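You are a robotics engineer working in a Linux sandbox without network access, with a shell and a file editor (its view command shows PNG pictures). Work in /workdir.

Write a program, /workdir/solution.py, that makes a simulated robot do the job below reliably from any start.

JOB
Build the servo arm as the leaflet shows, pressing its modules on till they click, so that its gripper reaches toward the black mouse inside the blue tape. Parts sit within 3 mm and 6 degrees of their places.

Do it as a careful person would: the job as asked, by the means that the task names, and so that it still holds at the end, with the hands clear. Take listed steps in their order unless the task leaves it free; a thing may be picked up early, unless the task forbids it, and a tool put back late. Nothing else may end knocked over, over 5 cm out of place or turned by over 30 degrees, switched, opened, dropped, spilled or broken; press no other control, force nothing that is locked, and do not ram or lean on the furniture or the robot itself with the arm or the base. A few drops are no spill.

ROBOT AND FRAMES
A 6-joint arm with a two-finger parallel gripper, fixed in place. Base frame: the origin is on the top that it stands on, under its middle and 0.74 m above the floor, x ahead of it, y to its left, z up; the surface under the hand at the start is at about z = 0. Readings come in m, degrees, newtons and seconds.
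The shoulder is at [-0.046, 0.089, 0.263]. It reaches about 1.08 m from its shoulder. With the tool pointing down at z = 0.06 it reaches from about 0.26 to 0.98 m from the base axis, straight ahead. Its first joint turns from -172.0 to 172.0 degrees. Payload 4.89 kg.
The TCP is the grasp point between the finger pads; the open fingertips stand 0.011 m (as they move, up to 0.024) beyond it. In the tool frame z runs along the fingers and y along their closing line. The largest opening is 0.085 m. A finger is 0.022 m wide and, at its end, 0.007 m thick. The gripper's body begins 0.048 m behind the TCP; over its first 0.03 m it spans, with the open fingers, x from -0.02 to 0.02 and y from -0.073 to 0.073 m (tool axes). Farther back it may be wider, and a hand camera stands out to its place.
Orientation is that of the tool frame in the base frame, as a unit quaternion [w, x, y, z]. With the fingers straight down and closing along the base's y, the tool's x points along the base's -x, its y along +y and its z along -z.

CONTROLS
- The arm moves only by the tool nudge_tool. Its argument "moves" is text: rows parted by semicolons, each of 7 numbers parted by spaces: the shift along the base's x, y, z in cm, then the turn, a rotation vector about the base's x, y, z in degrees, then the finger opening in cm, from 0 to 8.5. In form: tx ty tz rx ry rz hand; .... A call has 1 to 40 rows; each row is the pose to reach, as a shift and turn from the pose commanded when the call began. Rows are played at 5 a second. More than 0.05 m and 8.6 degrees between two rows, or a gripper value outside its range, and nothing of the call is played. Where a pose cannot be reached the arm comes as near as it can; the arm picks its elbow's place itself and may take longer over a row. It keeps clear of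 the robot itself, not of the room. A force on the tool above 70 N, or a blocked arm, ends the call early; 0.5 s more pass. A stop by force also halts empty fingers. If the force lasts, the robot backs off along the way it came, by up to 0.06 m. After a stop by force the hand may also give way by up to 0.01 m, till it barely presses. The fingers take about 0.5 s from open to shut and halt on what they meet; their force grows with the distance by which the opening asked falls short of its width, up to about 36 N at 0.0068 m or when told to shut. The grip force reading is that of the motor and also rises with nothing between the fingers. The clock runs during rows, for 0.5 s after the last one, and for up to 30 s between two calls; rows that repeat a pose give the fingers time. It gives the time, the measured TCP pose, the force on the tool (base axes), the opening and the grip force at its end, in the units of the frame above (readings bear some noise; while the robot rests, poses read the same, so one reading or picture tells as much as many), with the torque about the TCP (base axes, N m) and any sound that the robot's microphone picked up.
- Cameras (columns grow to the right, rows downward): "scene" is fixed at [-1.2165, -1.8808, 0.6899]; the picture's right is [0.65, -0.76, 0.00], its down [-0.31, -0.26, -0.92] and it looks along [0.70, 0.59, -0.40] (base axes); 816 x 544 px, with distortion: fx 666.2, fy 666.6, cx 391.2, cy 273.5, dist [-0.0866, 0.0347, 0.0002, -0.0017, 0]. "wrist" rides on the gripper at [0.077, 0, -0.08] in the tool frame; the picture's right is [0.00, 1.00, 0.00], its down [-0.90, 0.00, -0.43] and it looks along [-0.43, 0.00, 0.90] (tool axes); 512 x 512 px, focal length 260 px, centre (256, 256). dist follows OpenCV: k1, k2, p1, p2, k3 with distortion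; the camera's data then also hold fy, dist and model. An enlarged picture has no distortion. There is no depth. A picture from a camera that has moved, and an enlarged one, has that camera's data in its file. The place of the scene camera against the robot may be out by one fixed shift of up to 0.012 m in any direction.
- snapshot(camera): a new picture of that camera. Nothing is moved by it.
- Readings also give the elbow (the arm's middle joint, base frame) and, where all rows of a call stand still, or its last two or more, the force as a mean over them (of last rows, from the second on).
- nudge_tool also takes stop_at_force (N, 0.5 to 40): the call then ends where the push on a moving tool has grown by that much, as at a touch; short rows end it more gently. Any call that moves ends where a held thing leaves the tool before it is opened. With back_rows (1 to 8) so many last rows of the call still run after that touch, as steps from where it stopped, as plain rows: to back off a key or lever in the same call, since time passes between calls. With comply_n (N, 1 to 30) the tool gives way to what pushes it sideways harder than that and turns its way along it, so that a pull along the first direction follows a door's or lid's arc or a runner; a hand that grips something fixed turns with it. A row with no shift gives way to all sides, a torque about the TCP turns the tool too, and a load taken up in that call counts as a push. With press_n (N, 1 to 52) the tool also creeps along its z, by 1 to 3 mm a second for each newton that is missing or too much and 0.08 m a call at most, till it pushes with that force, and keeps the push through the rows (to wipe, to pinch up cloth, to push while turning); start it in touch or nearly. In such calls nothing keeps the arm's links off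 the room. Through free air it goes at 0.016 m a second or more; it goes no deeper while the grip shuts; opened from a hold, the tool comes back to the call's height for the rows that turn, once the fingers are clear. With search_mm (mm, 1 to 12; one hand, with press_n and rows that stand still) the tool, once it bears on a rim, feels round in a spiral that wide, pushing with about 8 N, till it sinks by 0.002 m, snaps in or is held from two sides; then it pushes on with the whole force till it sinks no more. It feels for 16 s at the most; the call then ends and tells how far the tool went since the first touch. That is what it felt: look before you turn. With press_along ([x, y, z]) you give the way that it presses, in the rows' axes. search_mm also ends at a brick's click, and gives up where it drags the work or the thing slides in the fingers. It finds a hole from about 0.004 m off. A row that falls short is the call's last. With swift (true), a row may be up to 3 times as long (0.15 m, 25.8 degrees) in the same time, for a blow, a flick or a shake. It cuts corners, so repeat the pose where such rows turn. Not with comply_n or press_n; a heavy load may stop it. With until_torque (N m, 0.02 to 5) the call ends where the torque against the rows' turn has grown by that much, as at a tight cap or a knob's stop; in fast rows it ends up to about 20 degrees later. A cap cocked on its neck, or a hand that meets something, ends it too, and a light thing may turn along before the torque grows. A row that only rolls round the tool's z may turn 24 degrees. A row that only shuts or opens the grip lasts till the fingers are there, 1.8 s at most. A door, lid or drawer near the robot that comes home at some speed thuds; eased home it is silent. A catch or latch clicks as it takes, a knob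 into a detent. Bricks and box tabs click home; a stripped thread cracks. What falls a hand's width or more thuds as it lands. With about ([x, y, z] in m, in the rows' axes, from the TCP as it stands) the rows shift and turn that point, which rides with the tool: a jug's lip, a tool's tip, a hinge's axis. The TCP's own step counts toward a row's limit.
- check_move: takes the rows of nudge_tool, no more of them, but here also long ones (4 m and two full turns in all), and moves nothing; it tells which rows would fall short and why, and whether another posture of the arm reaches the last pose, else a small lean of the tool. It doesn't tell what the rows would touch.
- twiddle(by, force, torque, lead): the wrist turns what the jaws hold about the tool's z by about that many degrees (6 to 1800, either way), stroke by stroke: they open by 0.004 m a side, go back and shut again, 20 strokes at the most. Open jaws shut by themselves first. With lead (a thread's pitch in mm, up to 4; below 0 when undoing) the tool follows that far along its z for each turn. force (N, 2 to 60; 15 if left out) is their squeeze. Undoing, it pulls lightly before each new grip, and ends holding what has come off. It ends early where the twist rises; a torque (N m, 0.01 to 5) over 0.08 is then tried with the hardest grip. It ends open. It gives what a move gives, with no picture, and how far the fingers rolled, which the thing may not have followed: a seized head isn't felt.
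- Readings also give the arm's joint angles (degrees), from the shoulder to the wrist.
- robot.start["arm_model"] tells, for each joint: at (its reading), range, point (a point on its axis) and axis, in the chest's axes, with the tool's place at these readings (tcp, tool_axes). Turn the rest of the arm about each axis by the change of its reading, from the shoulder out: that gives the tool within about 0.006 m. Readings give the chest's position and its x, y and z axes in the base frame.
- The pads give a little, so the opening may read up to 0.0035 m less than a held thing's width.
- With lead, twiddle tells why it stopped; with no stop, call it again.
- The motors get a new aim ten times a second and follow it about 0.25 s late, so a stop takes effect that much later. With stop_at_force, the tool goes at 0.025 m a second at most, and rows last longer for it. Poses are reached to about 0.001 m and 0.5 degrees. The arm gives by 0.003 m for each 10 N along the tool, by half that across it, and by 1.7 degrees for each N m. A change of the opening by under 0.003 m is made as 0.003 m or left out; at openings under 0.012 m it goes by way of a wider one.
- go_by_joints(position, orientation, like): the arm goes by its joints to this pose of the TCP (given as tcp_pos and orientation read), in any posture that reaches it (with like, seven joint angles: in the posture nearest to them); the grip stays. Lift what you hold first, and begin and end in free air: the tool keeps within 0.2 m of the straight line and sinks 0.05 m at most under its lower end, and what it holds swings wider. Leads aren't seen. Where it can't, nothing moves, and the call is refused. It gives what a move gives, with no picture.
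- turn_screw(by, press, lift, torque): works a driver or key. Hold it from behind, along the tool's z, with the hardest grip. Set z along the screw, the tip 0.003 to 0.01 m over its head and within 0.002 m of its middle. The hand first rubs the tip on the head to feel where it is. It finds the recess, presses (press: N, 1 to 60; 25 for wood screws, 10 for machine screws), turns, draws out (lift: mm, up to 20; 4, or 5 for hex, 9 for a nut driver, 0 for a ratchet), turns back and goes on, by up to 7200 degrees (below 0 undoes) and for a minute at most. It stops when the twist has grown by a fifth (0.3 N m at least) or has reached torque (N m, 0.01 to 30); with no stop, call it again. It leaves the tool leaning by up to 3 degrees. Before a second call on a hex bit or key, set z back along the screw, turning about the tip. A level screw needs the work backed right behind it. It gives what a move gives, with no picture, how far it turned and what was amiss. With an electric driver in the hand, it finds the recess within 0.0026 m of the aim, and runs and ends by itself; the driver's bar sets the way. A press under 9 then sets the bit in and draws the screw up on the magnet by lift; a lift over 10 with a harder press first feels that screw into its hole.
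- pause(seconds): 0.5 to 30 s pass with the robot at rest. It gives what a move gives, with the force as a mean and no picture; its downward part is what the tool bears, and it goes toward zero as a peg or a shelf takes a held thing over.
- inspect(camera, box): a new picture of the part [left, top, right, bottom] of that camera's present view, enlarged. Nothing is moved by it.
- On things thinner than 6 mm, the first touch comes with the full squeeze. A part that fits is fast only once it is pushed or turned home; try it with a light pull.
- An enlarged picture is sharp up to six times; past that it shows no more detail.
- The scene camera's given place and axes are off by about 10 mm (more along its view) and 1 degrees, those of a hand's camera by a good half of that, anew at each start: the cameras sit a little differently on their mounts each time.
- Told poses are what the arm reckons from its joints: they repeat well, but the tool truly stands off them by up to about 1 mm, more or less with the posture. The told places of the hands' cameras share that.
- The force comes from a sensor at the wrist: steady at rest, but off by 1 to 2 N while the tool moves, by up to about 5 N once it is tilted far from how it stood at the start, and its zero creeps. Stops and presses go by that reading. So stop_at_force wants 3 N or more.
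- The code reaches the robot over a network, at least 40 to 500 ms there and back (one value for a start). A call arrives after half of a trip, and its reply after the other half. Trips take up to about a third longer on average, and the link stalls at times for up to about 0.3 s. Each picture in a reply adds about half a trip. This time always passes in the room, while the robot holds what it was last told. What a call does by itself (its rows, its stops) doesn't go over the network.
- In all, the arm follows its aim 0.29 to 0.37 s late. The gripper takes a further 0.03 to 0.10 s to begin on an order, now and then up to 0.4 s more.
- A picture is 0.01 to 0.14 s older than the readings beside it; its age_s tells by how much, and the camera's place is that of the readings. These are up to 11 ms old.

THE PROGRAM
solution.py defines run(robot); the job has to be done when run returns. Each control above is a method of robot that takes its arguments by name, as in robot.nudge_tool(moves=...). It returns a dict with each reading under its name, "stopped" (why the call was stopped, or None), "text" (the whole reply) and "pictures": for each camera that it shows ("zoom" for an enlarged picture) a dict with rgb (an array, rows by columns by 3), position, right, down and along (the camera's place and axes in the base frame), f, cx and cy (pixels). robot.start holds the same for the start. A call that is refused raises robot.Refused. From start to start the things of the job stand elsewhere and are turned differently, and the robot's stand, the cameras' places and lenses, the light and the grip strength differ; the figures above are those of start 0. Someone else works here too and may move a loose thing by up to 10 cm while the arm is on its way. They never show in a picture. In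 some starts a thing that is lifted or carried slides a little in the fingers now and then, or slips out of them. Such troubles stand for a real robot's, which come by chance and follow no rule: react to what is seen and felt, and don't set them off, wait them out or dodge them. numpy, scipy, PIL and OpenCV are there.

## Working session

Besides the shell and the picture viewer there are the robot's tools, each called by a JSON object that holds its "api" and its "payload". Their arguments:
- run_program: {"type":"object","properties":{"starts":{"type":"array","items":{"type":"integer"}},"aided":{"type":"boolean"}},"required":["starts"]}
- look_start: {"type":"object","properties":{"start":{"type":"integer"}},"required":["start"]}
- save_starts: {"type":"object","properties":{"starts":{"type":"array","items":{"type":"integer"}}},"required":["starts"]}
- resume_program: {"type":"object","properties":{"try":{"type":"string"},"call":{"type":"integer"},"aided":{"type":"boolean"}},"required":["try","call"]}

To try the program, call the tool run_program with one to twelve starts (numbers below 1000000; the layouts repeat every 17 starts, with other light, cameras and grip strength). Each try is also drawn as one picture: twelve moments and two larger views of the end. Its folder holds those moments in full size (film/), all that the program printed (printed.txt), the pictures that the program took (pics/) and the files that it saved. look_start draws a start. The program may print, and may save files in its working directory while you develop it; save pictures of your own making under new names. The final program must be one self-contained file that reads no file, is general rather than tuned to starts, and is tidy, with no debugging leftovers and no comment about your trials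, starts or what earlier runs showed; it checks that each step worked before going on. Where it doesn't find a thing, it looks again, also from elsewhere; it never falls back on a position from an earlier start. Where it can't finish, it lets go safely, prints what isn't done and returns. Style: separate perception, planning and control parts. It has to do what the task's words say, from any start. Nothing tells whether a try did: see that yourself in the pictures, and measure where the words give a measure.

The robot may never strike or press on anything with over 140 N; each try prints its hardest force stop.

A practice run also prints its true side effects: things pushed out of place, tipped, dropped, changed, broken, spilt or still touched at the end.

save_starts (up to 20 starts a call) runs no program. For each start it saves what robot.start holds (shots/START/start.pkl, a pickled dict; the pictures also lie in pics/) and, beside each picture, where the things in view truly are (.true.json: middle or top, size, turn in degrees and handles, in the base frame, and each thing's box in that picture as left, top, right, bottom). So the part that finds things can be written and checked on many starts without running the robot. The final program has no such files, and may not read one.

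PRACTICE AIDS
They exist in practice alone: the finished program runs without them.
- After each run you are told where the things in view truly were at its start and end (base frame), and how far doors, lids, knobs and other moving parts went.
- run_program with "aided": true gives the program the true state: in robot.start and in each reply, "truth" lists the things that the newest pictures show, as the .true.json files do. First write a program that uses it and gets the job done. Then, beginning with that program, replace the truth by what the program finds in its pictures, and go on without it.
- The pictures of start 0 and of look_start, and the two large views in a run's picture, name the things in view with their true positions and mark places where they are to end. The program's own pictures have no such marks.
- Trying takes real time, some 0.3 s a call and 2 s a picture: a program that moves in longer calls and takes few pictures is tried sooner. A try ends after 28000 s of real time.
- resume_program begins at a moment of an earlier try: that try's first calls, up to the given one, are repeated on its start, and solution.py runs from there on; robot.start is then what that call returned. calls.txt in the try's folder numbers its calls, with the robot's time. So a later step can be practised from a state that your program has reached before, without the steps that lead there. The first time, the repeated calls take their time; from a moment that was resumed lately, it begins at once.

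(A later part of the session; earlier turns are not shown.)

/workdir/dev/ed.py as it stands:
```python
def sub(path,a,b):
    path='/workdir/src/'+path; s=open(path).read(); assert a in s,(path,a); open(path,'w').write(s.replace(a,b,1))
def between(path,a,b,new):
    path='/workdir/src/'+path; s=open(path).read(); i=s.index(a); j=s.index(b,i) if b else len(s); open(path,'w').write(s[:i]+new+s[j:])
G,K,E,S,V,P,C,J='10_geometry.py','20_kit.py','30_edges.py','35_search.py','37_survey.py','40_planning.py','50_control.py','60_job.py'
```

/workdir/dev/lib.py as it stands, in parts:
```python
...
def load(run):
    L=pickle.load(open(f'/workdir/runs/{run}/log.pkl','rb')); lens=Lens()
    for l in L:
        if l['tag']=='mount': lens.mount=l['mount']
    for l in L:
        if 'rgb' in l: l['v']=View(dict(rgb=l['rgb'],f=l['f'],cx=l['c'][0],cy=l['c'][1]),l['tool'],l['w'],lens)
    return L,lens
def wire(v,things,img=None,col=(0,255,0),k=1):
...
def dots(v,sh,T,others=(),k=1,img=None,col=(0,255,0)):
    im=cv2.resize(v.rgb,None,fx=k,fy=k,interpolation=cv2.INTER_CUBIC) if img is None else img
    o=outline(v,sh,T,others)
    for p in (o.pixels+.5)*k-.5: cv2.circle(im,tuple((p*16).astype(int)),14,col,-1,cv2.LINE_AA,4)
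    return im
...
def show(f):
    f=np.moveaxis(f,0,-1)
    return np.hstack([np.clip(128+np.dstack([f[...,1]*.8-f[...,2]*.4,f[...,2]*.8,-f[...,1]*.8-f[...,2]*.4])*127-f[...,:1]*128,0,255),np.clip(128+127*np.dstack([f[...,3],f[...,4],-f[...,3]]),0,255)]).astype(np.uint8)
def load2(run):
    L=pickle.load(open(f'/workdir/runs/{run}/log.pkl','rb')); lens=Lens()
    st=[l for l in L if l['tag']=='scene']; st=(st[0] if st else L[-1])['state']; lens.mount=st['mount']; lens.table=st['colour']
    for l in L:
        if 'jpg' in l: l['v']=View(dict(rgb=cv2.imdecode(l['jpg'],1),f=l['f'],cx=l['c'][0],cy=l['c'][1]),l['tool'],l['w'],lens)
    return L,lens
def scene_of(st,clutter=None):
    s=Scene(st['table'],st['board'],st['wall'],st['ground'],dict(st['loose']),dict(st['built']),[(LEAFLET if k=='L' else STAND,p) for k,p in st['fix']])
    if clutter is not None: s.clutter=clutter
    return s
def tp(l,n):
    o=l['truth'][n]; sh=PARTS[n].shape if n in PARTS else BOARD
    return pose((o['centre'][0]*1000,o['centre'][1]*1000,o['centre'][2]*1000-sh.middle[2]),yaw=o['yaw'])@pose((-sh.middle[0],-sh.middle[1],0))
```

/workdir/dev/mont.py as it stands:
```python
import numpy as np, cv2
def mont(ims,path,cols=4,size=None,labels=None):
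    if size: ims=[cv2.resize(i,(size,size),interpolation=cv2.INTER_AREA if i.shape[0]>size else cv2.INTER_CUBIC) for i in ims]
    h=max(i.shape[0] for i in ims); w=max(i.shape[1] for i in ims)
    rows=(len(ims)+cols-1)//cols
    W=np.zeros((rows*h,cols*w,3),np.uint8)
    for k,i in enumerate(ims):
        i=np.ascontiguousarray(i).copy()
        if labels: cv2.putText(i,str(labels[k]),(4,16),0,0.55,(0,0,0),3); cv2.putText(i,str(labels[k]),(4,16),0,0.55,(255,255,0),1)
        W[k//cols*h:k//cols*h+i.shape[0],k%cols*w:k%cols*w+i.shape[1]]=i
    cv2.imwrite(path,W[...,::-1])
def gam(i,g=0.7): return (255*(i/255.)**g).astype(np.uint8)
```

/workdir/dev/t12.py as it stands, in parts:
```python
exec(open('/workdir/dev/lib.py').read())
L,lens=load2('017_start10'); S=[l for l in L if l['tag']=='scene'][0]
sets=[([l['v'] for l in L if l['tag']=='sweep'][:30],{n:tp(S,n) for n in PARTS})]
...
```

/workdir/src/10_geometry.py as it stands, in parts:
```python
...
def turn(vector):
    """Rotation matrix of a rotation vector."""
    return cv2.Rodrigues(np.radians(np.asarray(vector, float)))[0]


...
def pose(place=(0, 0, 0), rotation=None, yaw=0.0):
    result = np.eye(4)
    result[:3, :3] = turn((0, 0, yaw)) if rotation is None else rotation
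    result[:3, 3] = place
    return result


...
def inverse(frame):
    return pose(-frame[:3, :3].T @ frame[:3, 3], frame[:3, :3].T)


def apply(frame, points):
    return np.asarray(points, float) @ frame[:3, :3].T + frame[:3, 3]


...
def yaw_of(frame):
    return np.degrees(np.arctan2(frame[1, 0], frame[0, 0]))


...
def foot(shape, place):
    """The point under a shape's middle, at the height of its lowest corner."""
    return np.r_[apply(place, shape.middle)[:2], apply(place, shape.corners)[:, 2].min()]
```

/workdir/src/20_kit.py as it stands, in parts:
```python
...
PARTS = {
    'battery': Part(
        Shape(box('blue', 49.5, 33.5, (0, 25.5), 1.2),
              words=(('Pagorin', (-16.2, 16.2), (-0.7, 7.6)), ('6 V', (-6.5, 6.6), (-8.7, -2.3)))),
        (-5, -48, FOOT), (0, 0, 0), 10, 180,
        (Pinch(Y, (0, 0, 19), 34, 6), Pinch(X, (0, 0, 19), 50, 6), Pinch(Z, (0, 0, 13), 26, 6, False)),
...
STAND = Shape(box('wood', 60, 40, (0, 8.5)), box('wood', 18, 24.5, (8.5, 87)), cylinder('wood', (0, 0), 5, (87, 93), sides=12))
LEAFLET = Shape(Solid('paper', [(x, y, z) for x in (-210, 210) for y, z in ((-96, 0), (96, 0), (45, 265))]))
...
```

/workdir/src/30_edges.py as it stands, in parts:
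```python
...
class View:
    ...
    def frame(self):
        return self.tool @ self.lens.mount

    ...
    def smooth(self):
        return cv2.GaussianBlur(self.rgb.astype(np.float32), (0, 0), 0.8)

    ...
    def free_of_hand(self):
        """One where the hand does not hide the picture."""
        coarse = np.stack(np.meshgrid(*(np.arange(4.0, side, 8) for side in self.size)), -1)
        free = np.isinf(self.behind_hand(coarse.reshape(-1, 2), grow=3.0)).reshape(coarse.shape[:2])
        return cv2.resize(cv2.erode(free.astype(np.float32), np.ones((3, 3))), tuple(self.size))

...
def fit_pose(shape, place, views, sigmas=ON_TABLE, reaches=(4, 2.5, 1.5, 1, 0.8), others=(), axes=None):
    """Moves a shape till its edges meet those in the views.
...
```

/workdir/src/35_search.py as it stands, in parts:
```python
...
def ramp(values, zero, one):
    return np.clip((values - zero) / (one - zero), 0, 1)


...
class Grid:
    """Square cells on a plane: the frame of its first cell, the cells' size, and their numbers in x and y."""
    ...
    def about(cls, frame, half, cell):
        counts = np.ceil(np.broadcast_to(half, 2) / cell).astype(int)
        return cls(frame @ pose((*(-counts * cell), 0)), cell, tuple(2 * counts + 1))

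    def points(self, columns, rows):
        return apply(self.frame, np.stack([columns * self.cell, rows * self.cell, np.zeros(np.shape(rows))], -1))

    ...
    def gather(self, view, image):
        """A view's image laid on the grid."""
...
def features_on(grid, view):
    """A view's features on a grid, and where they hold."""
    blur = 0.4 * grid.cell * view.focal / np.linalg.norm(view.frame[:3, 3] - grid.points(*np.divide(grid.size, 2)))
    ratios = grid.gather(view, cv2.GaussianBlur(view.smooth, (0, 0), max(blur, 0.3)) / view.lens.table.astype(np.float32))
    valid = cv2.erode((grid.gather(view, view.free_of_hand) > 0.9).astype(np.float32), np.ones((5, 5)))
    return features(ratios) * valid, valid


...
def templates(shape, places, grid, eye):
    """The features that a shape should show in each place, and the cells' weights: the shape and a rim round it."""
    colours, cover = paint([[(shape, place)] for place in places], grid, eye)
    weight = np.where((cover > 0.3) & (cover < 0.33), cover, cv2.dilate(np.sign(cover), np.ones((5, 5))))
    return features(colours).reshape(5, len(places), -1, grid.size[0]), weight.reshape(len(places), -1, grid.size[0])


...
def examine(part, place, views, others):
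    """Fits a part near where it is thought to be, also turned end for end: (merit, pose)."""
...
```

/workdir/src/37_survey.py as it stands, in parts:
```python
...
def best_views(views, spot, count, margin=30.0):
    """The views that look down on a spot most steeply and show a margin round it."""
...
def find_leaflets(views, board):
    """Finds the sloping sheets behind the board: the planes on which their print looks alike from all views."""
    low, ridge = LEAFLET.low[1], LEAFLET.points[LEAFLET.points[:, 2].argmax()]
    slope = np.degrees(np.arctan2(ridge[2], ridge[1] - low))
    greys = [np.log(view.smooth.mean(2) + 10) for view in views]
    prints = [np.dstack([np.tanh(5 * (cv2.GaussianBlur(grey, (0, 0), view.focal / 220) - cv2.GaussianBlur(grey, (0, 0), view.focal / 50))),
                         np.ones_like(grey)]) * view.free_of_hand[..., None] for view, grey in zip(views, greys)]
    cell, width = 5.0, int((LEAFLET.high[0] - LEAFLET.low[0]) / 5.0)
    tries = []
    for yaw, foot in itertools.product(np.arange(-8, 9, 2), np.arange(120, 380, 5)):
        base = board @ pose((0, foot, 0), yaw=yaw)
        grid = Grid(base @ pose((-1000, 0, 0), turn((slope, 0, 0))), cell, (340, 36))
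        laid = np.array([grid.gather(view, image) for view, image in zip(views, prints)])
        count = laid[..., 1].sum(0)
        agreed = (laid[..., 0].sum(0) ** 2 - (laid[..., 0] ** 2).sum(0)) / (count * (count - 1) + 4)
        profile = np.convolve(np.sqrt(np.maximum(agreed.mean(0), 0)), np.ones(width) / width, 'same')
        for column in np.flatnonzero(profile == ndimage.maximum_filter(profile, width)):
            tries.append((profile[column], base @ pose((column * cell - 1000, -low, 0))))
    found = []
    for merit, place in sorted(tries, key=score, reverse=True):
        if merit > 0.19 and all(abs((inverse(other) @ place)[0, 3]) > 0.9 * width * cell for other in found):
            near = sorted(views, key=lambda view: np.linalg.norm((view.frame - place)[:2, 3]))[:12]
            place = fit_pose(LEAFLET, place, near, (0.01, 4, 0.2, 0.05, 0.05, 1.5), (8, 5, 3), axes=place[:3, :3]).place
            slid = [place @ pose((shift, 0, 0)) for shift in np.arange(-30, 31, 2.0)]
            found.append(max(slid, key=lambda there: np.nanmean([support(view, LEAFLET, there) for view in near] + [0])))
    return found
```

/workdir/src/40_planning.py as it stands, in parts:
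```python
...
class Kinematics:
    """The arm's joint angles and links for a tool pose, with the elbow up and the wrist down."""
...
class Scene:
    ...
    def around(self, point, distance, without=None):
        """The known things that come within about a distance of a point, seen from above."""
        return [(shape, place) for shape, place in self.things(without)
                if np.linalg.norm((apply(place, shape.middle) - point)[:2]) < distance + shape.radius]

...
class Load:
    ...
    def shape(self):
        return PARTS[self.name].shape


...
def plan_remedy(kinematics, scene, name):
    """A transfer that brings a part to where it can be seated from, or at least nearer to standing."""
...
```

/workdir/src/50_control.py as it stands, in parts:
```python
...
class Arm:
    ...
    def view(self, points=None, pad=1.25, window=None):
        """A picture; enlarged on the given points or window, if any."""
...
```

```bash
cd /workdir && grep -n "shoulder" runs/018_start2/printed.txt | cut -c1-220 | head -40; echo; tail -32 runs/018_start4/printed.txt | cut -c1-220
```

```text
89:[276 448s] build_in shoulder servo
90:[276 448s]    plan_remedy shoulder servo lean 0 room 9.0 from [ 800.68 -552.65    0.34] to [ 794.69 -479.01    0.36] up [0. 0. 1.] (2.6s)
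91:[279 456s]    examine shoulder servo 0.84 [ 0.09 -0.12  0.13] [-0.01 -0.    0.07] (0.2s)
92:the fingers did not close on the shoulder servo; trying again
94:[285 466s] find_again shoulder servo
95:[294 478s]    seek shoulder servo 0.87 [ 801.03 -552.27    0.31] up [-0. -0.  1.] (4.3s)
96:[294 478s]    plan_remedy shoulder servo lean 0 room 9.0 from [ 801.03 -552.27    0.31] to [ 794.69 -479.01    0.36] up [0. 0. 1.] (2.6s)
97:[297 494s]    examine shoulder servo 0.85 [-0.01 -0.14  0.13] [-0.02 -0.   -0.2 ] (0.2s)
98:the fingers did not close on the shoulder servo; trying again
100:[303 504s] find_again shoulder servo
101:[312 516s]    seek shoulder servo 0.86 [ 801.44 -552.42    0.26] up [ 0. -0.  1.] (4.3s)
102:[312 516s]    plan_remedy shoulder servo lean 0 room 9.0 from [ 801.44 -552.42    0.26] to [ 794.69 -479.01    0.36] up [0. 0. 1.] (2.5s)
103:[315 531s]    examine shoulder servo 0.85 [-0.08 -0.12  0.2 ] [-0.02 -0.01 -0.2 ] (0.2s)
104:the fingers did not close on the shoulder servo; trying again
106:[321 542s] find_again shoulder servo
107:[330 554s]    seek shoulder servo 0.87 [ 801.77 -552.29    0.26] up [ 0. -0.  1.] (4.2s)
108:[330 554s]    plan_remedy shoulder servo lean 0 room 9.0 from [ 801.77 -552.29    0.26] to [ 794.69 -479.01    0.36] up [0. 0. 1.] (2.5s)
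109:[333 569s]    examine shoulder servo 0.84 [-0.06  0.03  0.16] [-0.02 -0.   -0.12] (0.3s)
110:the fingers did not close on the shoulder servo; trying again
112:[339 579s] find_again shoulder servo
113:[348 592s]    seek shoulder servo 0.87 [ 801.87 -552.28    0.28] up [ 0. -0.  1.] (4.3s)
114:[348 592s]    plan_remedy shoulder servo lean 0 room 9.0 from [ 801.87 -552.28    0.28] to [ 794.69 -479.01    0.36] up [0. 0. 1.] (2.5s)
115:[351 606s]    examine shoulder servo 0.85 [ 0.04 -0.04  0.1 ] [-0.01 -0.   -0.13] (0.2s)
116:the fingers did not close on the shoulder servo; trying again
118:[357 617s] find_again shoulder servo
119:[366 629s]    seek shoulder servo 0.87 [ 802.08 -552.27    0.28] up [-0. -0.  1.] (4.4s)
120:[366 629s]    plan_remedy shoulder servo lean 0 room 9.0 from [ 802.08 -552.27    0.28] to [ 794.69 -479.01    0.36] up [0. 0. 1.] (2.6s)
121:[369 644s]    examine shoulder servo 0.86 [-0.08 -0.11  0.12] [-0.01 -0.   -0.22] (0.2s)
122:the fingers did not close on the shoulder servo; trying again
124:[375 654s] find_again shoulder servo
125:[384 667s]    seek shoulder servo 0.88 [ 802.29 -552.42    0.35] up [ 0. -0.  1.] (4.2s)
126:[384 667s]    plan_remedy shoulder servo lean 0 room 9.0 from [ 802.29 -552.42    0.35] to [ 794.69 -479.01    0.36] up [0. 0. 1.] (2.6s)
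127:[387 682s]    examine shoulder servo 0.84 [0.06 0.04 0.13] [-0.01 -0.    0.08] (0.2s)
128:the fingers did not close on the shoulder servo; trying again
130:[393 692s] find_again shoulder servo
131:[402 704s]    seek shoulder servo 0.86 [ 802.4  -552.3     0.35] up [ 0. -0.  1.] (4.3s)
132:[402 704s]    plan_remedy shoulder servo lean 0 room 9.0 from [ 802.4  -552.3     0.35] to [ 794.69 -479.01    0.36] up [0. 0. 1.] (2.6s)
133:[405 719s]    examine shoulder servo 0.84 [-0.29  0.04  0.11] [-0.01 -0.   -0.07] (0.3s)
134:the fingers did not close on the shoulder servo; trying again
136:[411 730s] find_again shoulder servo

[377 681s]    plan_remedy base servo lean 30 room 8.2 from [ 803.23 -288.08    9.17] to [ 824.07 -316.03   -0.52] up [0. 0. 1.] (2.2s)
[380 694s]    examine base servo 0.93 [-0.29  0.38  0.18] [ 0. -0.  0.] (0.2s)
the fingers did not close on the base servo; trying again
[384 702s] recover
[386 705s] find_again base servo
[395 718s]    seek base servo 0.86 [ 803.67 -287.74    9.17] up [-0.  1.  0.] (3.5s)
[395 718s]    plan_remedy base servo lean 30 room 8.0 from [ 803.67 -287.74    9.17] to [ 824.07 -316.03   -0.52] up [0. 0. 1.] (2.2s)
[398 730s]    examine base servo 0.93 [-0.4   0.03  0.12] [ 0.   -0.   -0.09] (0.2s)
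the fingers did not close on the base servo; trying again
[402 738s] recover
[404 742s] find_again base servo
[413 754s]    seek base servo 0.85 [ 804.13 -287.38    9.13] up [0. 1. 0.] (3.4s)
[413 754s]    plan_remedy base servo lean 30 room 7.8 from [ 804.13 -287.38    9.13] to [ 824.07 -316.03   -0.52] up [0. 0. 1.] (2.1s)
[416 767s]    examine base servo 0.93 [-0.29 -0.1   0.04] [ 0.    0.   -0.06] (0.2s)
the fingers did not close on the base servo; trying again
[420 775s] recover
[422 778s] find_again base servo
[431 791s]    seek base servo 0.86 [ 804.87 -287.86    9.23] up [0. 1. 0.] (3.3s)
[431 791s]    plan_remedy base servo lean 30 room 7.7 from [ 804.87 -287.86    9.23] to [ 824.07 -316.03   -0.52] up [0. 0. 1.] (2.1s)
[434 803s]    examine base servo 0.93 [-0.53  0.04  0.04] [ 0.    0.   -0.08] (0.2s)
the fingers did not close on the base servo; trying again
[438 812s] recover
[440 815s] find_again base servo
[449 828s]    seek base servo 0.85 [ 805.02 -287.99    9.14] up [0. 1. 0.] (4.5s)
[449 828s]    plan_remedy base servo lean 30 room 8.1 from [ 805.02 -287.99    9.14] to [ 824.07 -316.03   -0.52] up [0. 0. 1.] (2.3s)
[452 841s]    examine base servo 0.93 [-0.37  0.23  0.1 ] [ 0.   -0.   -0.05] (0.2s)
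the fingers did not close on the base servo; trying again
[456 850s] recover
Stopped: the base servo could not be built in.
[458 853s] withdraw
Not built in: base servo, turntable, shoulder servo, upper arm link, elbow servo, forearm, counterweight, wrist servo, gripper, camera
[460 858s] end cpu 160
```

```bash
cd /workdir && head -5 runs/018_start2/calls.txt | cut -c1-300; sed -n 278,286p runs/018_start2/calls.txt | cut -c1-400; echo; sed -n 380,386p runs/018_start4/calls.txt | cut -c1-400; cat > dev/t14.py <<'E'
exec(open('/workdir/dev/lib.py').read())
for run,name,call in (('018_start2','shoulder servo',279),('018_start4','base servo',380)):
    L,lens=load2(run); sc=[l for l in L if l['tag']=='scene'][0]
    l=[l for l in L if l.get('call')==call][0]
    s=scene_of(l['state'],sc['clutter']); k=Kinematics(sc['start'])
    p=plan_remedy(k,s,name); print(p[0].load.pinch,p[0].opening,p[0].load.hold)
E
python dev/t14.py
```

```text
1 1.7 s nudge_tool
2 1.8 s check_move
3 5.1 s nudge_tool
4 5.1 s snapshot
5 5.7 s check_move
278 455.7 s nudge_tool
279 455.8 s inspect
280 457.5 s nudge_tool
281 460.0 s nudge_tool
282 461.7 s nudge_tool
283 463.2 s nudge_tool
284 464.3 s nudge_tool
285 466.2 s nudge_tool
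286 466.4 s check_move

380 694.0 s inspect
381 695.9 s nudge_tool
382 698.4 s nudge_tool
383 700.2 s nudge_tool
384 701.9 s nudge_tool
385 703.1 s nudge_tool
386 705.1 s nudge_tool
Pinch(closing=(0, 1, 0), point=(21, 0, 23), width=33.6, depth=7, seats=False) 51.6 [[-1.    0.   -0.   21.  ]
 [-0.    1.    0.    0.  ]
 [ 0.   -0.   -1.   39.14]
 [ 0.    0.    0.    1.  ]]
Pinch(closing=(1, 0, 0), point=(0, 0, 32), width=40, depth=3, seats=True) 58 [[ -0.    -0.5    0.86 -25.91]
 [ -1.     0.    -0.     0.  ]
 [ -0.    -0.86  -0.5   38.63]
 [  0.     0.     0.     1.  ]]
```

```bash
cd /workdir && cat > solution.py <<'E'
def run(robot):
    print({k:robot.start[k] for k in ('width','tcp_pos','grip_force','ft_force')})
    robot.snapshot(camera='wrist')
    robot.inspect(camera='wrist',box=[156,200,356,400])
E
```

```text
(no output)
```

{"api": "resume_program", "payload": {"try": "018_start2", "call": 282}}

```text
start 2: the program ran to its end; ended at 462 s after 2 calls; force stops 0; side effects: arm shoulder is still touched; picture: runs/019_start2/film.png
truly, at the start (base frame, m): arm battery middle [0.288, -0.382, 0.013], turned -113.0 degrees; black mouse middle [0.663, -0.21, 0.016], turned -55.0 degrees; servo controller middle [0.374, -0.022, 0.012], turned 142.0 degrees; red stop button middle [0.554, -0.119, 0.013], turned -94.0 degrees; base servo middle [0.942, -0.436, 0.024], turned -115.0 degrees; turntable middle [0.7, -0.742, 0.012], turned 93.0 degrees; shoulder servo middle [0.8, -0.545, 0.024], turned 101.0 degrees; upper arm link middle [0.742, -0.59, 0.039], turned 149.0 degrees; blue elbow servo middle [0.696, -0.526, 0.024], turned 74.0 degrees; forearm tube middle [0.919, -0.573, 0.013], turned 32.0 degrees; counterweight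 middle [0.527, -0.546, 0.008], turned 154.0 degrees; wrist servo middle [0.459, -0.149, 0.033], turned -79.0 degrees; small gripper middle [0.348, -0.431, 0.06], turned 91.0 degrees; white camera middle [0.494, 0.003, 0.013], turned 40.0 degrees; arm base board middle [0.583, -0.343, 0.019], turned -45.0 degrees; wooden gripper stand middle [0.332, -0.17, 0.047], turned -45.0 degrees
truly, at the end (base frame, m): arm battery middle [0.546, -0.373, 0.029], turned -45.0 degrees; black mouse middle [0.547, -0.258, 0.03], turned -45.0 degrees; servo controller middle [0.605, -0.432, 0.029], turned -45.0 degrees; red stop button middle [0.489, -0.317, 0.03], turned -42.0 degrees; base servo middle [0.654, -0.364, 0.04], turned -45.0 degrees; turntable middle [0.661, -0.371, 0.066], turned 135.0 degrees; shoulder servo middle [0.8, -0.544, 0.024], turned 101.0 degrees; upper arm link middle [0.742, -0.59, 0.039], turned 149.0 degrees; blue elbow servo middle [0.696, -0.526, 0.024], turned 74.0 degrees; forearm tube middle [0.919, -0.573, 0.013], turned 32.0 degrees; counterweight middle [0.527, -0.546, 0.008], turned 154.0 degrees; wrist servo middle [0.459, -0.149, 0.033], turned -79.0 degrees; small gripper middle [0.348, -0.431, 0.06], turned 91.0 degrees; white camera middle [0.494, 0.003, 0.013], turned 40.0 degrees; arm base board middle [0.583, -0.343, 0.019], turned -45.0 degrees; arm leaflet middle [0.812, -0.138, 0.133], turned -44.0 degrees
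{'width': 0.0417, 'tcp_pos': [0.797, -0.5318, 0.0398], 'grip_force': 35.7, 'ft_force': [0.3, -0.8, 0.3]}
```

{"api": "resume_program", "payload": {"try": "018_start4", "call": 383}}

```text
start 4: the program ran to its end; ended at 701 s after 2 calls; force stops 0; side effects: arm servo is still touched; picture: runs/020_start4/film.png
truly, at the start (base frame, m): arm battery middle [0.437, -0.127, 0.013], turned -79.0 degrees; black mouse middle [0.526, -0.043, 0.016], turned 47.0 degrees; servo controller middle [0.271, -0.177, 0.012], turned 167.0 degrees; red stop button middle [0.488, -0.362, 0.013], turned 14.0 degrees; base servo middle [0.802, -0.302, 0.024], turned -95.0 degrees; turntable middle [0.73, -0.477, 0.012], turned 19.0 degrees; shoulder servo middle [0.671, -0.536, 0.024], turned 86.0 degrees; upper arm link middle [0.827, -0.528, 0.039], turned -98.0 degrees; blue elbow servo middle [0.941, -0.268, 0.024], turned -115.0 degrees; forearm tube middle [0.976, -0.519, 0.013], turned -152.0 degrees; counterweight middle [0.523, -0.44, 0.008], turned 157.0 degrees; wrist servo middle [0.649, -0.13, 0.033], turned -58.0 degrees; small gripper middle [0.531, 0.12, 0.06], turned 169.0 degrees; white camera middle [0.695, -0.195, 0.013], turned 101.0 degrees; wooden gripper stand middle [0.332, -0.099, 0.047], turned -45.0 degrees
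truly, at the end (base frame, m): arm battery middle [0.546, -0.302, 0.029], turned -45.0 degrees; black mouse middle [0.548, -0.187, 0.03], turned -46.0 degrees; servo controller middle [0.605, -0.361, 0.029], turned -45.0 degrees; red stop button middle [0.489, -0.246, 0.03], turned 47.0 degrees; base servo middle [0.783, -0.299, 0.01], turned -59.0 degrees; turntable middle [0.73, -0.477, 0.012], turned 19.0 degrees; shoulder servo middle [0.671, -0.536, 0.024], turned 86.0 degrees; upper arm link middle [0.827, -0.528, 0.039], turned -98.0 degrees; blue elbow servo middle [0.941, -0.268, 0.024], turned -115.0 degrees; forearm tube middle [0.976, -0.519, 0.013], turned -152.0 degrees; counterweight middle [0.523, -0.44, 0.008], turned 157.0 degrees; wrist servo middle [0.649, -0.13, 0.033], turned -58.0 degrees; small gripper middle [0.531, 0.12, 0.06], turned 169.0 degrees; arm base board middle [0.583, -0.272, 0.019], turned -45.0 degrees; arm leaflet middle [0.786, -0.033, 0.133], turned -45.0 degrees
{'width': 0.054, 'tcp_pos': [0.767, -0.3088, 0.0298], 'grip_force': 42.9, 'ft_force': [-0.6, -2.0, 2.3]}
```

```bash
cd /workdir && cat dev/t10.py; cat dev/mont.py; cat > dev/t15.py <<'E'
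exec(open('/workdir/dev/lib.py').read())
L,lens=load2('018_start0'); sc=[l for l in L if l['tag']=='scene'][0]; st=sc['state']
views=[l['v'] for l in L if l.get('tag')=='sweep']; print(len(views))
T=tp(sc,'battery'); print(T, inverse(st['board'])@T)
for k,p in st['fix']: print(k,(inverse(st['board'])@p)[:3,3],yaw_of(inverse(st['board'])@p))
print({n:o['centre'] for n,o in sc['truth'].items()})
ch=best_views(views[:30],T[:3,3],4)
ims=[]
for v in ch:
    ims.append(cv2.resize(wire(v,[(PARTS['battery'].shape,T)]+[(LEAFLET if k=='L' else STAND,p) for k,p in st['fix']]),(512,512)))
cv2.imwrite('pics/a.png',np.vstack([np.hstack(ims[:2]),np.hstack(ims[2:])])[...,::-1])
E
python dev/t15.py
```

```text
exec(open('/workdir/dev/lib.py').read())
n=sys.argv[1]; ims=[]
for r in sys.argv[2:]:
    L,lens=load2(r); S=[l for l in L if l['tag']=='scene'][0]; sc=scene_of(S['state'])
    V=[l['v'] for l in L if l['tag']=='sweep']; V=V[:30]
    T=tp(S,n) if n in S['truth'] else sc.loose[n]; sh=PARTS[n].shape; spot=foot(sh,T)
    R=Relief(Grid.about(sc.board,(660,440),4.0),V); sp=np.array(R.spots([(BOARD,sc.board)]))
    print('nearest spot',np.linalg.norm(sp-spot,axis=1).min(),'polish',polish(sh,PARTS[n].period,T,best_views(V,spot,4))[0],max(match(best_views(V,spot,2),sh,all_yaws(rests(sh)[0],PARTS[n].period),spot,20),key=score)[0])
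    for v in best_views(V,spot,4):
        g=Grid.about(pose(spot+(0,0,10)),40,2.0); f=features_on(g,v)[0]; w=templates(sh,[T],g,v.frame[:3,3])[0][:,0]
        g1=Grid.about(pose(spot+(0,0,10)),40,.5); im=g1.gather(v,v.rgb)
        print(match([v],sh,[shifted(T,-spot)],spot,0)[0][0],support(v,sh,T),im[80,80]/lens.table,im[95,80]/lens.table)
        ims.append(np.hstack([cv2.resize(im,(164,164)),cv2.resize(np.hstack([show(f),show(w)]),None,fx=4,fy=4,interpolation=0)]))
mont(ims,'/workdir/pics/b.png',2)
import numpy as np, cv2
def mont(ims,path,cols=4,size=None,labels=None):
    if size: ims=[cv2.resize(i,(size,size),interpolation=cv2.INTER_AREA if i.shape[0]>size else cv2.INTER_CUBIC) for i in ims]
    h=max(i.shape[0] for i in ims); w=max(i.shape[1] for i in ims)
    rows=(len(ims)+cols-1)//cols
    W=np.zeros((rows*h,cols*w,3),np.uint8)
    for k,i in enumerate(ims):
        i=np.ascontiguousarray(i).copy()
        if labels: cv2.putText(i,str(labels[k]),(4,16),0,0.55,(0,0,0),3); cv2.putText(i,str(labels[k]),(4,16),0,0.55,(255,255,0),1)
        W[k//cols*h:k//cols*h+i.shape[0],k%cols*w:k%cols*w+i.shape[1]]=i
    cv2.imwrite(path,W[...,::-1])
def gam(i,g=0.7): return (255*(i/255.)**g).astype(np.uint8)
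86
[[  1.     0.09   0.   376.  ]
 [ -0.09   1.     0.   408.  ]
 [  0.     0.     1.     0.25]
 [  0.     0.     0.     1.  ]] [[   1.      0.09    0.   -279.  ]
 [  -0.09    1.      0.    238.38]
 [   0.      0.      1.     -0.43]
 [   0.      0.      0.      1.  ]]
L [ -1.11 309.29  -2.82] 0.11281649416227628
L [-411.36  312.83    2.85] 1.2370281089437072
S [-299.78  -55.33   -0.3 ] -0.07181290443237352
{'battery': [0.376, 0.408, 0.013], 'mouse': [0.584, 0.326, 0.016], 'controller': [0.394, -0.067, 0.012], 'stop button': [0.328, 0.253, 0.013], 'base servo': [0.847, 0.147, 0.024], 'turntable': [1.055, 0.096, 0.012], 'shoulder servo': [0.916, 0.137, 0.024], 'upper arm link': [0.785, 0.047, 0.039], 'elbow servo': [0.932, -0.027, 0.024], 'forearm': [0.798, 0.328, 0.013], 'counterweight': [0.867, 0.216, 0.008], 'wrist servo': [0.597, -0.066, 0.033], 'gripper': [0.643, 0.016, 0.06], 'camera': [0.382, 0.253, 0.013], 'wooden gripper stand': [0.355, 0.115, 0.047], 'arm base board': [0.655, 0.17, 0.019], 'arm leaflet': [0.655, 0.479, 0.133], 'green terminal block': [0.197, 0.255, 0.011], 'round buzzer': [0.195, 0.205, 0.009], 'orange relay': [0.195, 0.15, 0.011], 'board leaflet': [0.005, 0.479, 0.133], 'yellow fuse': [0.08, 0.29, 0.012], 'grey speed knob': [0.023, 0.282, 0.008]}
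```

View /workdir/pics/a.png

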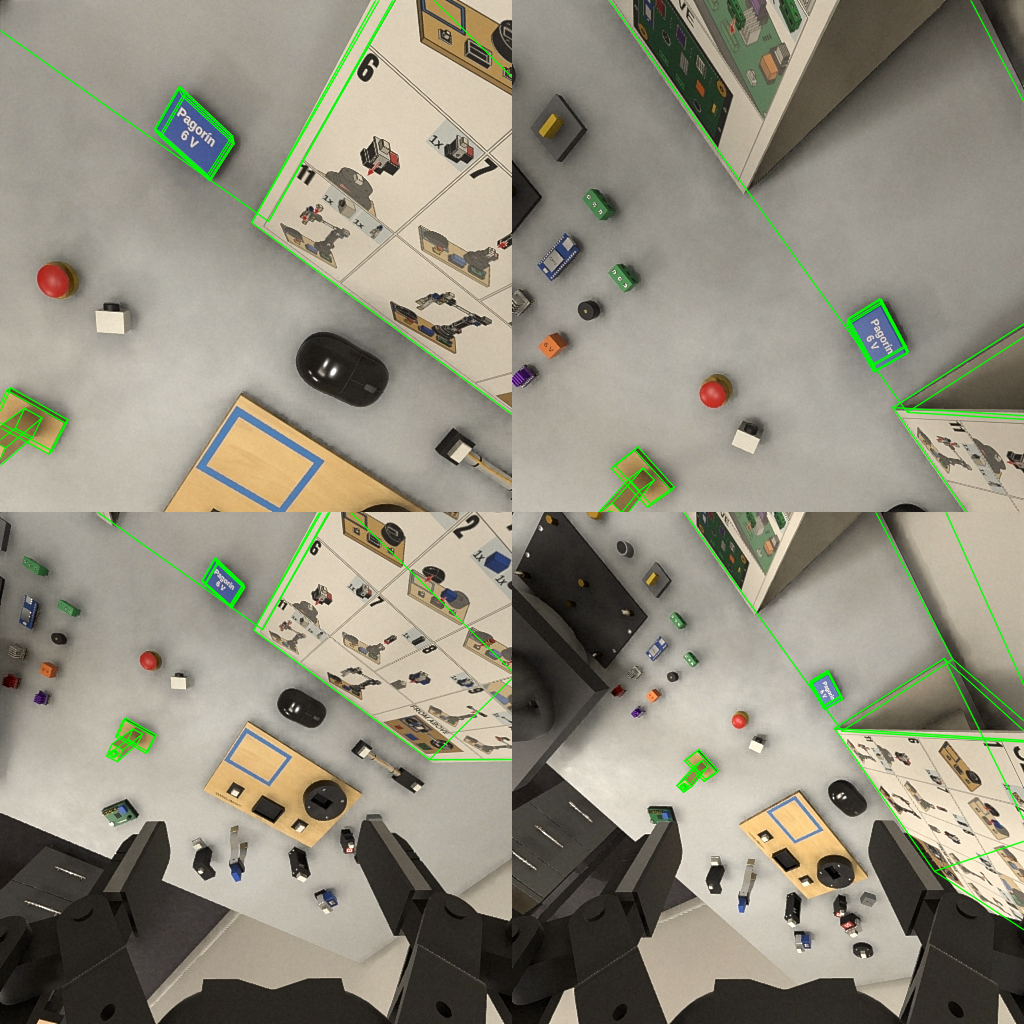

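```bash
cd /workdir && grep -n "leaflet\|^[^ ]" layouts.txt | cut -c1-140 | head -70
```

```text
1:== start 0 [0.2891, 0.4799, 0.2847] [0.0, 0.0, 1.0, 0.0] [49.9, 7.5, 0.0, 106.2, 113.7, 90.0, 49.9] [-1.2165 -1.8808  0.6899] 260.2 None (
16:    board leaflet            [0.005, 0.479, 0.133] [0.42, 0.193, 0.265] 0.0 0 
18:== start 1 [0.6038, 0.1747, 0.2909] [0.0, 0.0, 1.0, 0.0] [4.3, 12.4, 0.0, 99.3, 111.7, 90.0, 4.3] [-0.5149 -1.2138  1.5393] 260.2 None (5
33:    arm leaflet              [0.591, 0.536, 0.133] [0.42, 0.193, 0.265] 0.0 0 
34:== start 2 [0.4607, -0.3064, 0.3263] [0.0, 0.0, 1.0, 0.0] [-52.8, 1.7, 0.0, 106.0, 107.8, 90.0, -52.8] [-2.157  -0.5444  0.798 ] 260.2 No
51:== start 3 [0.4044, 0.2383, 0.3039] [0.0, 0.0, 1.0, 0.0] [16.0, -9.6, 0.0, 119.9, 110.4, 90.0, 16.0] [-1.2947 -1.6177  0.814 ] 260.2 None
68:== start 4 [0.1763, -0.4062, 0.2924] [0.001, 0.0, 1.0, 0.0] [-92.6, -8.4, 0.0, 120.7, 112.3, 89.9, -92.5] [ 0.2277 -0.6355  0.5399] 260.2
84:== start 5 [0.531, -0.0411, 0.3222] [0.0, 0.0, 1.0, 0.0] [-21.4, -2.5, 0.0, 110.9, 108.4, 90.0, -21.4] [ 1.1052 -1.332   1.4016] 260.2 No
98:== start 6 [0.6009, 0.2175, 0.3289] [0.0, 0.0, 1.0, 0.0] [8.6, 12.3, 0.0, 93.6, 105.8, 90.0, 8.6] [-1.6821  0.0524  1.4009] 260.2 None (5
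113:    board leaflet            [0.413, 0.406, 0.133] [0.42, 0.193, 0.265] -45.0 0 
115:== start 7 [0.4704, -0.0067, 0.3229] [0.001, 0.001, 1.0, -0.001] [-20.0, -11.9, 0.0, 118.8, 107.0, 90.0, -19.9] [-2.4791 -0.265   1.0086
132:== start 8 [0.3095, 0.3593, 0.2834] [0.0, 0.0, 1.0, 0.0] [37.4, -5.6, 0.0, 119.8, 114.2, 90.0, 37.4] [ 1.0403 -1.1269  1.5588] 260.2 Non
149:== start 9 [0.4647, -0.2442, 0.2953] [0.0, 0.0, 1.0, -0.001] [-47.5, -1.2, 0.0, 113.8, 112.7, 90.1, -47.5] [-1.3827 -0.411   1.3816] 260
166:== start 10 [0.3626, 0.2897, 0.3464] [0.0, 0.0, 1.0, 0.0] [25.1, -11.5, 0.0, 114.9, 103.4, 90.0, 25.1] [ 0.9753 -1.2239  1.5033] 260.2 N
183:== start 11 [0.3753, -0.3406, 0.3343] [-0.002, 0.0, 1.0, 0.0] [-63.9, -4.2, 0.0, 110.6, 106.3, 90.1, -63.9] [-2.0496 -0.1327  0.7366] 26
200:== start 12 [0.5064, -0.0168, 0.2843] [0.0, 0.0, 1.0, 0.0] [-19.6, -4.2, 0.0, 118.4, 114.2, 90.0, -19.6] [0.2269 0.483  0.541 ] 260.2 No
217:== start 13 [0.127, 0.4414, 0.3115] [-0.001, -0.002, 1.0, -0.001] [63.9, -5.8, 0.0, 115.5, 109.6, 90.0, 63.7] [0.2232 0.4878 0.6974] 260
234:== start 14 [0.3369, 0.3878, 0.3153] [0.0, 0.0, 1.0, 0.0] [38.2, -1.6, 0.0, 111.1, 109.5, 90.0, 38.2] [-0.7128 -1.1062  1.4337] 260.2 No
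251:== start 15 [0.5177, 0.3445, 0.2755] [-0.001, 0.0, 1.0, 0.0] [23.4, 13.4, 0.0, 100.5, 113.9, 89.9, 23.4] [ 0.4023 -0.4765  0.5477] 260.2
267:    arm leaflet              [0.508, 0.569, 0.133] [0.42, 0.193, 0.265] -2.0 0 
268:== start 16 [0.2512, 0.4003, 0.2419] [-0.001, 0.001, 1.0, -0.001] [46.8, -1.5, 0.0, 122.9, 121.2, 90.0, 46.9] [-0.6591 -1.3181  1.3884] 
```

```bash
cd /workdir && cat > dev/t15.py <<'E'
exec(open('/workdir/dev/lib.py').read())
ims=[]
for r in ['018_start0','018_start1','018_start3','018_start5','017_start10']:
    L,lens=load2(r); sc=[l for l in L if l['tag']=='scene'][0]; st=sc['state']; board=st['board']
    views=[l['v'] for l in L if l.get('tag')=='sweep'][:30]
    print(r,[((inverse(board)@p)[:3,3].round(0),round(yaw_of(inverse(board)@p),1)) for k,p in st['fix'] if k=='L'],[apply(inverse(board),np.array(o['centre'])*1000).round(0) for n,o in sc['truth'].items() if 'leaflet' in n])
    low, ridge = LEAFLET.low[1], LEAFLET.points[LEAFLET.points[:, 2].argmax()]
    slope = np.degrees(np.arctan2(ridge[2], ridge[1] - low))
    y=[apply(inverse(board),np.array(o['centre'])*1000) for n,o in sc['truth'].items() if 'leaflet' in n][0][1]
    grid = Grid(board@pose((-1000,y+low,0), turn((slope, 0, 0))), 2.0, (800, 100))
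    laid=np.array([grid.gather(v,np.dstack([v.smooth,np.ones(v.smooth.shape[:2],np.float32)])*v.free_of_hand[...,None]) for v in views])
    im=laid[...,:3].sum(0)/(laid[...,3:].sum(0)+1e-3)
    ims.append(im[::-1].astype(np.uint8)); ims.append(np.repeat(np.clip(laid[::,::-4,:,3:].sum(0)*20,0,255),3,2).astype(np.uint8))
cv2.imwrite('pics/a.png',np.vstack(ims)[...,::-1])
E
python dev/t15.py
```

```text
018_start0 [(array([ -1., 309.,  -3.]), np.float64(0.1)), (array([-411.,  313.,    3.]), np.float64(1.2))] [array([ -0., 310., 132.]), array([-650.,  309.,  132.])]
018_start1 [(array([-15., 317.,  -2.]), np.float64(-0.3)), (array([-651.,  307.,    3.]), np.float64(0.2))] [array([-16., 316., 133.])]
018_start3 [(array([-651.,  306.,    3.]), np.float64(0.2)), (array([  2., 318.,  -6.]), np.float64(0.3))] [array([ 11., 316., 133.])]
018_start5 [(array([-651.,  311.,   -0.]), np.float64(0.1)), (array([-35., 318.,  -2.]), np.float64(0.6))] [array([-35., 318., 133.])]
017_start10 [(array([  7., 313.,  -5.]), np.float64(1.7)), (array([-646.,  312.,   -1.]), np.float64(0.1))] [array([  7., 313., 132.])]
```

View /workdir/pics/a.png

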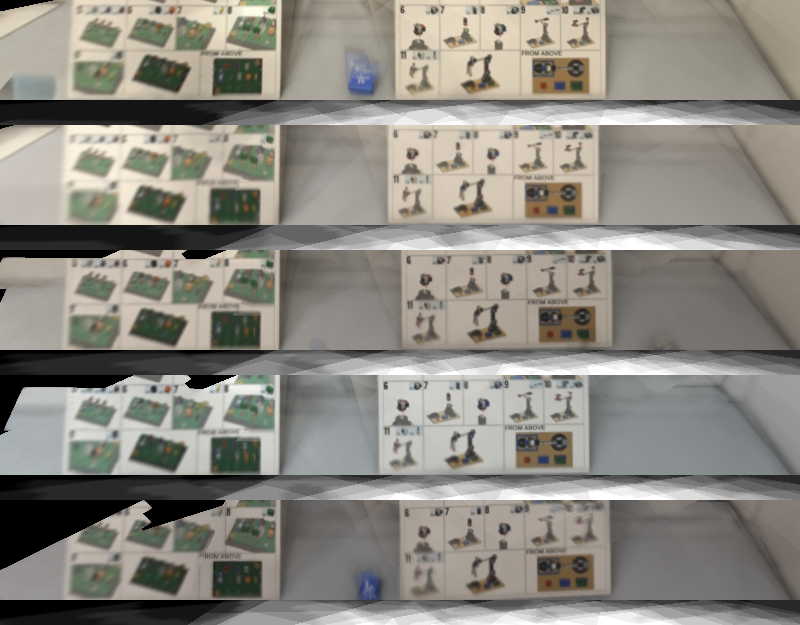

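```bash
cd /workdir && cat > dev/t15.py <<'E'
exec(open('/workdir/dev/lib.py').read())
ims=[]
for r in ['018_start0','018_start1','018_start2','018_start3','018_start4','018_start5','017_start10']:
    L,lens=load2(r); sc=[l for l in L if l['tag']=='scene'][0]; st=sc['state']; board=st['board']
    views=[l['v'] for l in L if l.get('tag')=='sweep'][:30]
    low, ridge = LEAFLET.low[1], LEAFLET.points[LEAFLET.points[:, 2].argmax()]
    slope = np.degrees(np.arctan2(ridge[2], ridge[1] - low))
    y=[apply(inverse(board),np.array(o['centre'])*1000) for n,o in sc['truth'].items() if 'leaflet' in n][0][1]
    grid = Grid(board@pose((-1000,y+low,0), turn((slope, 0, 0))), 5.0, (340, 36))
    greys = [np.log(view.smooth.mean(2) + 10) for view in views]
    prints = [np.dstack([np.tanh(5 * (cv2.GaussianBlur(grey, (0, 0), view.focal / 220) - cv2.GaussianBlur(grey, (0, 0), view.focal / 50))),
                         np.ones_like(grey)]) * view.free_of_hand[..., None] for view, grey in zip(views, greys)]
    laid = np.array([grid.gather(view, image) for view, image in zip(views, prints)])
    count = laid[..., 1].sum(0)
    agreed = (laid[..., 0].sum(0) ** 2 - (laid[..., 0] ** 2).sum(0)) / (count * (count - 1) + 4)
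    a=np.sqrt(np.maximum(agreed.mean(0),0))
    b=np.minimum(np.minimum(*[np.sqrt(np.maximum(ndimage.uniform_filter(h.mean(0),7),0)) for h in (agreed[:18],agreed[18:])]),1)
    im=np.full((130,1020,3),255,np.uint8)
    for v,c in ((a,(0,0,0)),(b,(255,0,0)),(count.mean(0)/30,(0,160,0))):
        cv2.polylines(im,[np.c_[np.arange(340)*3,125-v*200].astype(np.int32)],False,c)
    cv2.line(im,(0,125-38),(1020,125-38),(0,0,255))
    ims.append(im)
cv2.imwrite('pics/a.png',np.vstack(ims)[...,::-1])
E
python dev/t15.py
```

```text
(no output)
```

View /workdir/pics/a.png

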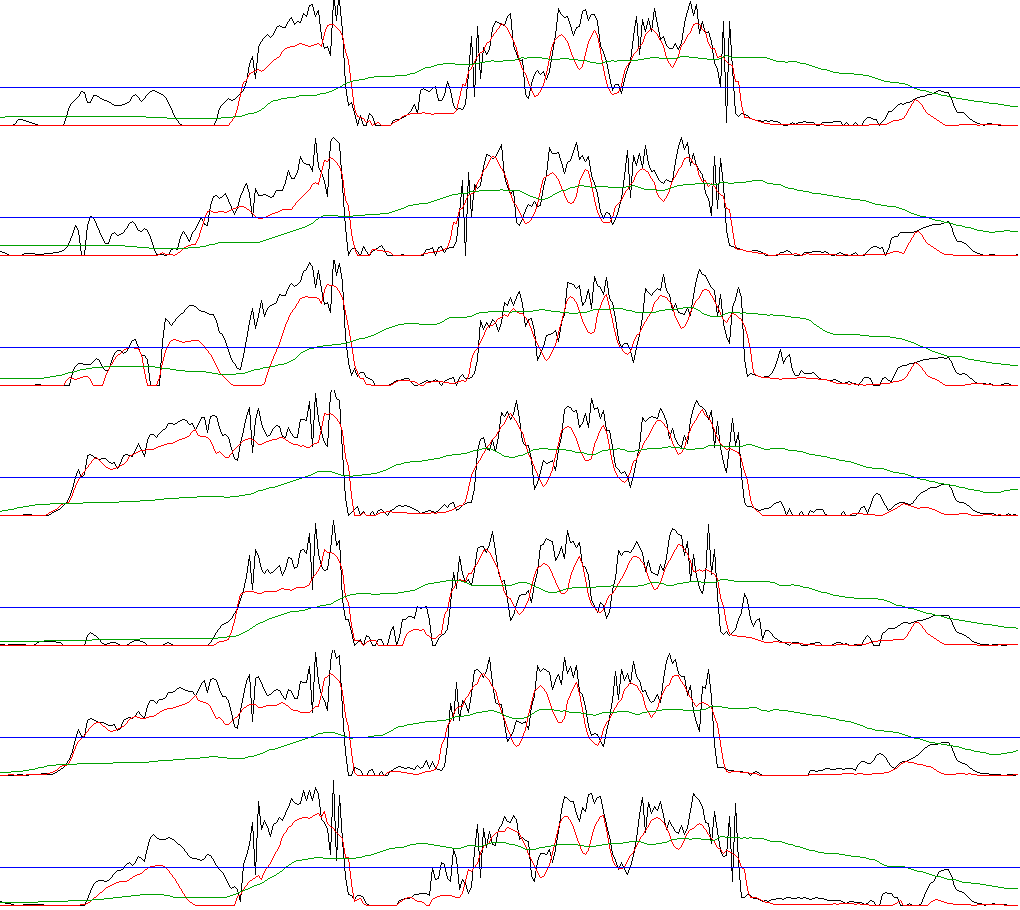

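```bash
cd /workdir && cat > /tmp/e.py <<'E'
exec(open('/workdir/dev/ed.py').read())
sub(V,"""        profile = np.convolve(np.sqrt(np.maximum(agreed.mean(0), 0)), np.ones(width) / width, 'same')
""","""        evidence = (np.sqrt(np.maximum(agreed.mean(0), 0)) - 0.19) * ramp(count.mean(0), 1, 6)
        profile = np.convolve(evidence, np.ones(width) / width, 'same')
""")
sub(V,"if merit > 0.19 and all","if merit > 0.025 and all")
E
python /tmp/e.py; cat > dev/t15.py <<'E'
exec(open('/workdir/dev/lib.py').read().replace('        if merit > 0.025','        if merit>0.0 and all(abs((inverse(other) @ place)[0, 3]) > 0.9 * width * cell for other in found): print(round(merit,3),end=" ")\n        if merit > 0.025'))
for r in ['018_start0','018_start1','018_start2','018_start3','018_start4','018_start5','017_start10']:
    L,lens=load2(r); sc=[l for l in L if l['tag']=='scene'][0]; st=sc['state']; board=st['board']
    views=[l['v'] for l in L if l.get('tag')=='sweep'][:30]
    print(r,[((inverse(board)@p)[:3,3].round(0),round(yaw_of(inverse(board)@p),1)) for p in find_leaflets(views,board)],[apply(inverse(board),np.array(o['centre'])*1000).round(0) for n,o in sc['truth'].items() if 'leaflet' in n])
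E
python dev/t15.py
```

```text
018_start0 [(array([ -1., 309.,  -3.]), np.float64(0.1)), (array([-650.,  308.,    3.]), np.float64(0.3))] [array([ -0., 310., 132.]), array([-650.,  309.,  132.])]
018_start1 [(array([-15., 317.,  -2.]), np.float64(-0.3)), (array([-651.,  307.,    3.]), np.float64(0.2))] [array([-16., 316., 133.])]
018_start2 [(array([ 18., 307.,   1.]), np.float64(1.1)), (array([-650.,  306.,    0.]), np.float64(1.2))] [array([ 16., 308., 133.])]
018_start3 [(array([  4., 318.,  -6.]), np.float64(0.3)), (array([-646.,  307.,    4.]), np.float64(0.4))] [array([ 11., 316., 133.])]
018_start4 [(array([-28., 313.,  -1.]), np.float64(-0.3)), (array([-652.,  307.,    3.]), np.float64(0.3))] [array([-28., 312., 134.]), array([-652.,  305.,  134.])]
018_start5 [(array([-35., 318.,  -2.]), np.float64(0.6)), (array([-645.,  307.,    4.]), np.float64(0.2))] [array([-35., 318., 133.])]
017_start10 [(array([  7., 313.,  -5.]), np.float64(1.7)), (array([-650.,  307.,    2.]), np.float64(0.2))] [array([  7., 313., 132.])]
```

```bash
cd /workdir && cat dev/t9.py; cat > dev/t16.py <<'E'
exec(open('/workdir/dev/lib.py').read())
L,lens=load2('018_start1'); n='counterweight'; P=PARTS[n]
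l=[l for l in L if l.get('tag')=='check' and l['name']==n][1]; v=l['v']; s=scene_of(l['state']); T=s.loose[n]; oth=s.around(T[:3,3],120,n)
m,F=examine(P,T,[v],oth); print(m, fit_pose(P.shape,T,[v],others=oth))
spot=foot(P.shape,T)
g=Grid.about(pose(spot+(0,0,10)),40,2.0); f=features_on(g,v)[0]; w=templates(P.shape,[T],g,v.frame[:3,3])[0][:,0]
a=dots(v,P.shape,T,oth); a=dots(v,P.shape,F,oth,img=a,col=(255,0,0))
b=cv2.resize(np.vstack([show(f),show(w)]),(512,512),interpolation=0)
cv2.imwrite('pics/a.png',np.hstack([cv2.resize(a,(512,512)),b])[...,::-1])
E
python dev/t16.py
```

```text
exec(open('/workdir/dev/lib.py').read())
ims=[];lab=[]
names=sys.argv[1].split(',')
for r in sys.argv[2:]:
  L,lens=load2(r)
  for n in names:
    for l in L:
        if l.get('name')!=n or l['tag'] not in('check',): continue
        sc=scene_of(l['state']); T=sc.loose[n]; oth=sc.around(T[:3,3],120,n)
        m,P=examine(PARTS[n],T,[l['v']],oth)
        print(n,l['call'],l['up'],round(m,2),(inverse(P)@tp(l,n))[:3,3],l['truth'][n]['yaw'],l['truth'][n]['size'])
        ims.append(cv2.resize(gam(dots(l['v'],PARTS[n].shape,P,oth)),(520,520))); lab.append(f"{n} {l['call']} yaw {l['truth'][n]['yaw']}")
mont(ims,'/workdir/pics/b.png',3,labels=lab)
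0.4887060847947764 Sighting(place=array([[ -0.69,   0.73,  -0.  , 788.99],
       [ -0.73,  -0.69,  -0.  , 146.62],
       [ -0.  ,  -0.  ,   1.  ,  -0.26],
       [  0.  ,   0.  ,   0.  ,   1.  ]]), support=array([0.98]))
```

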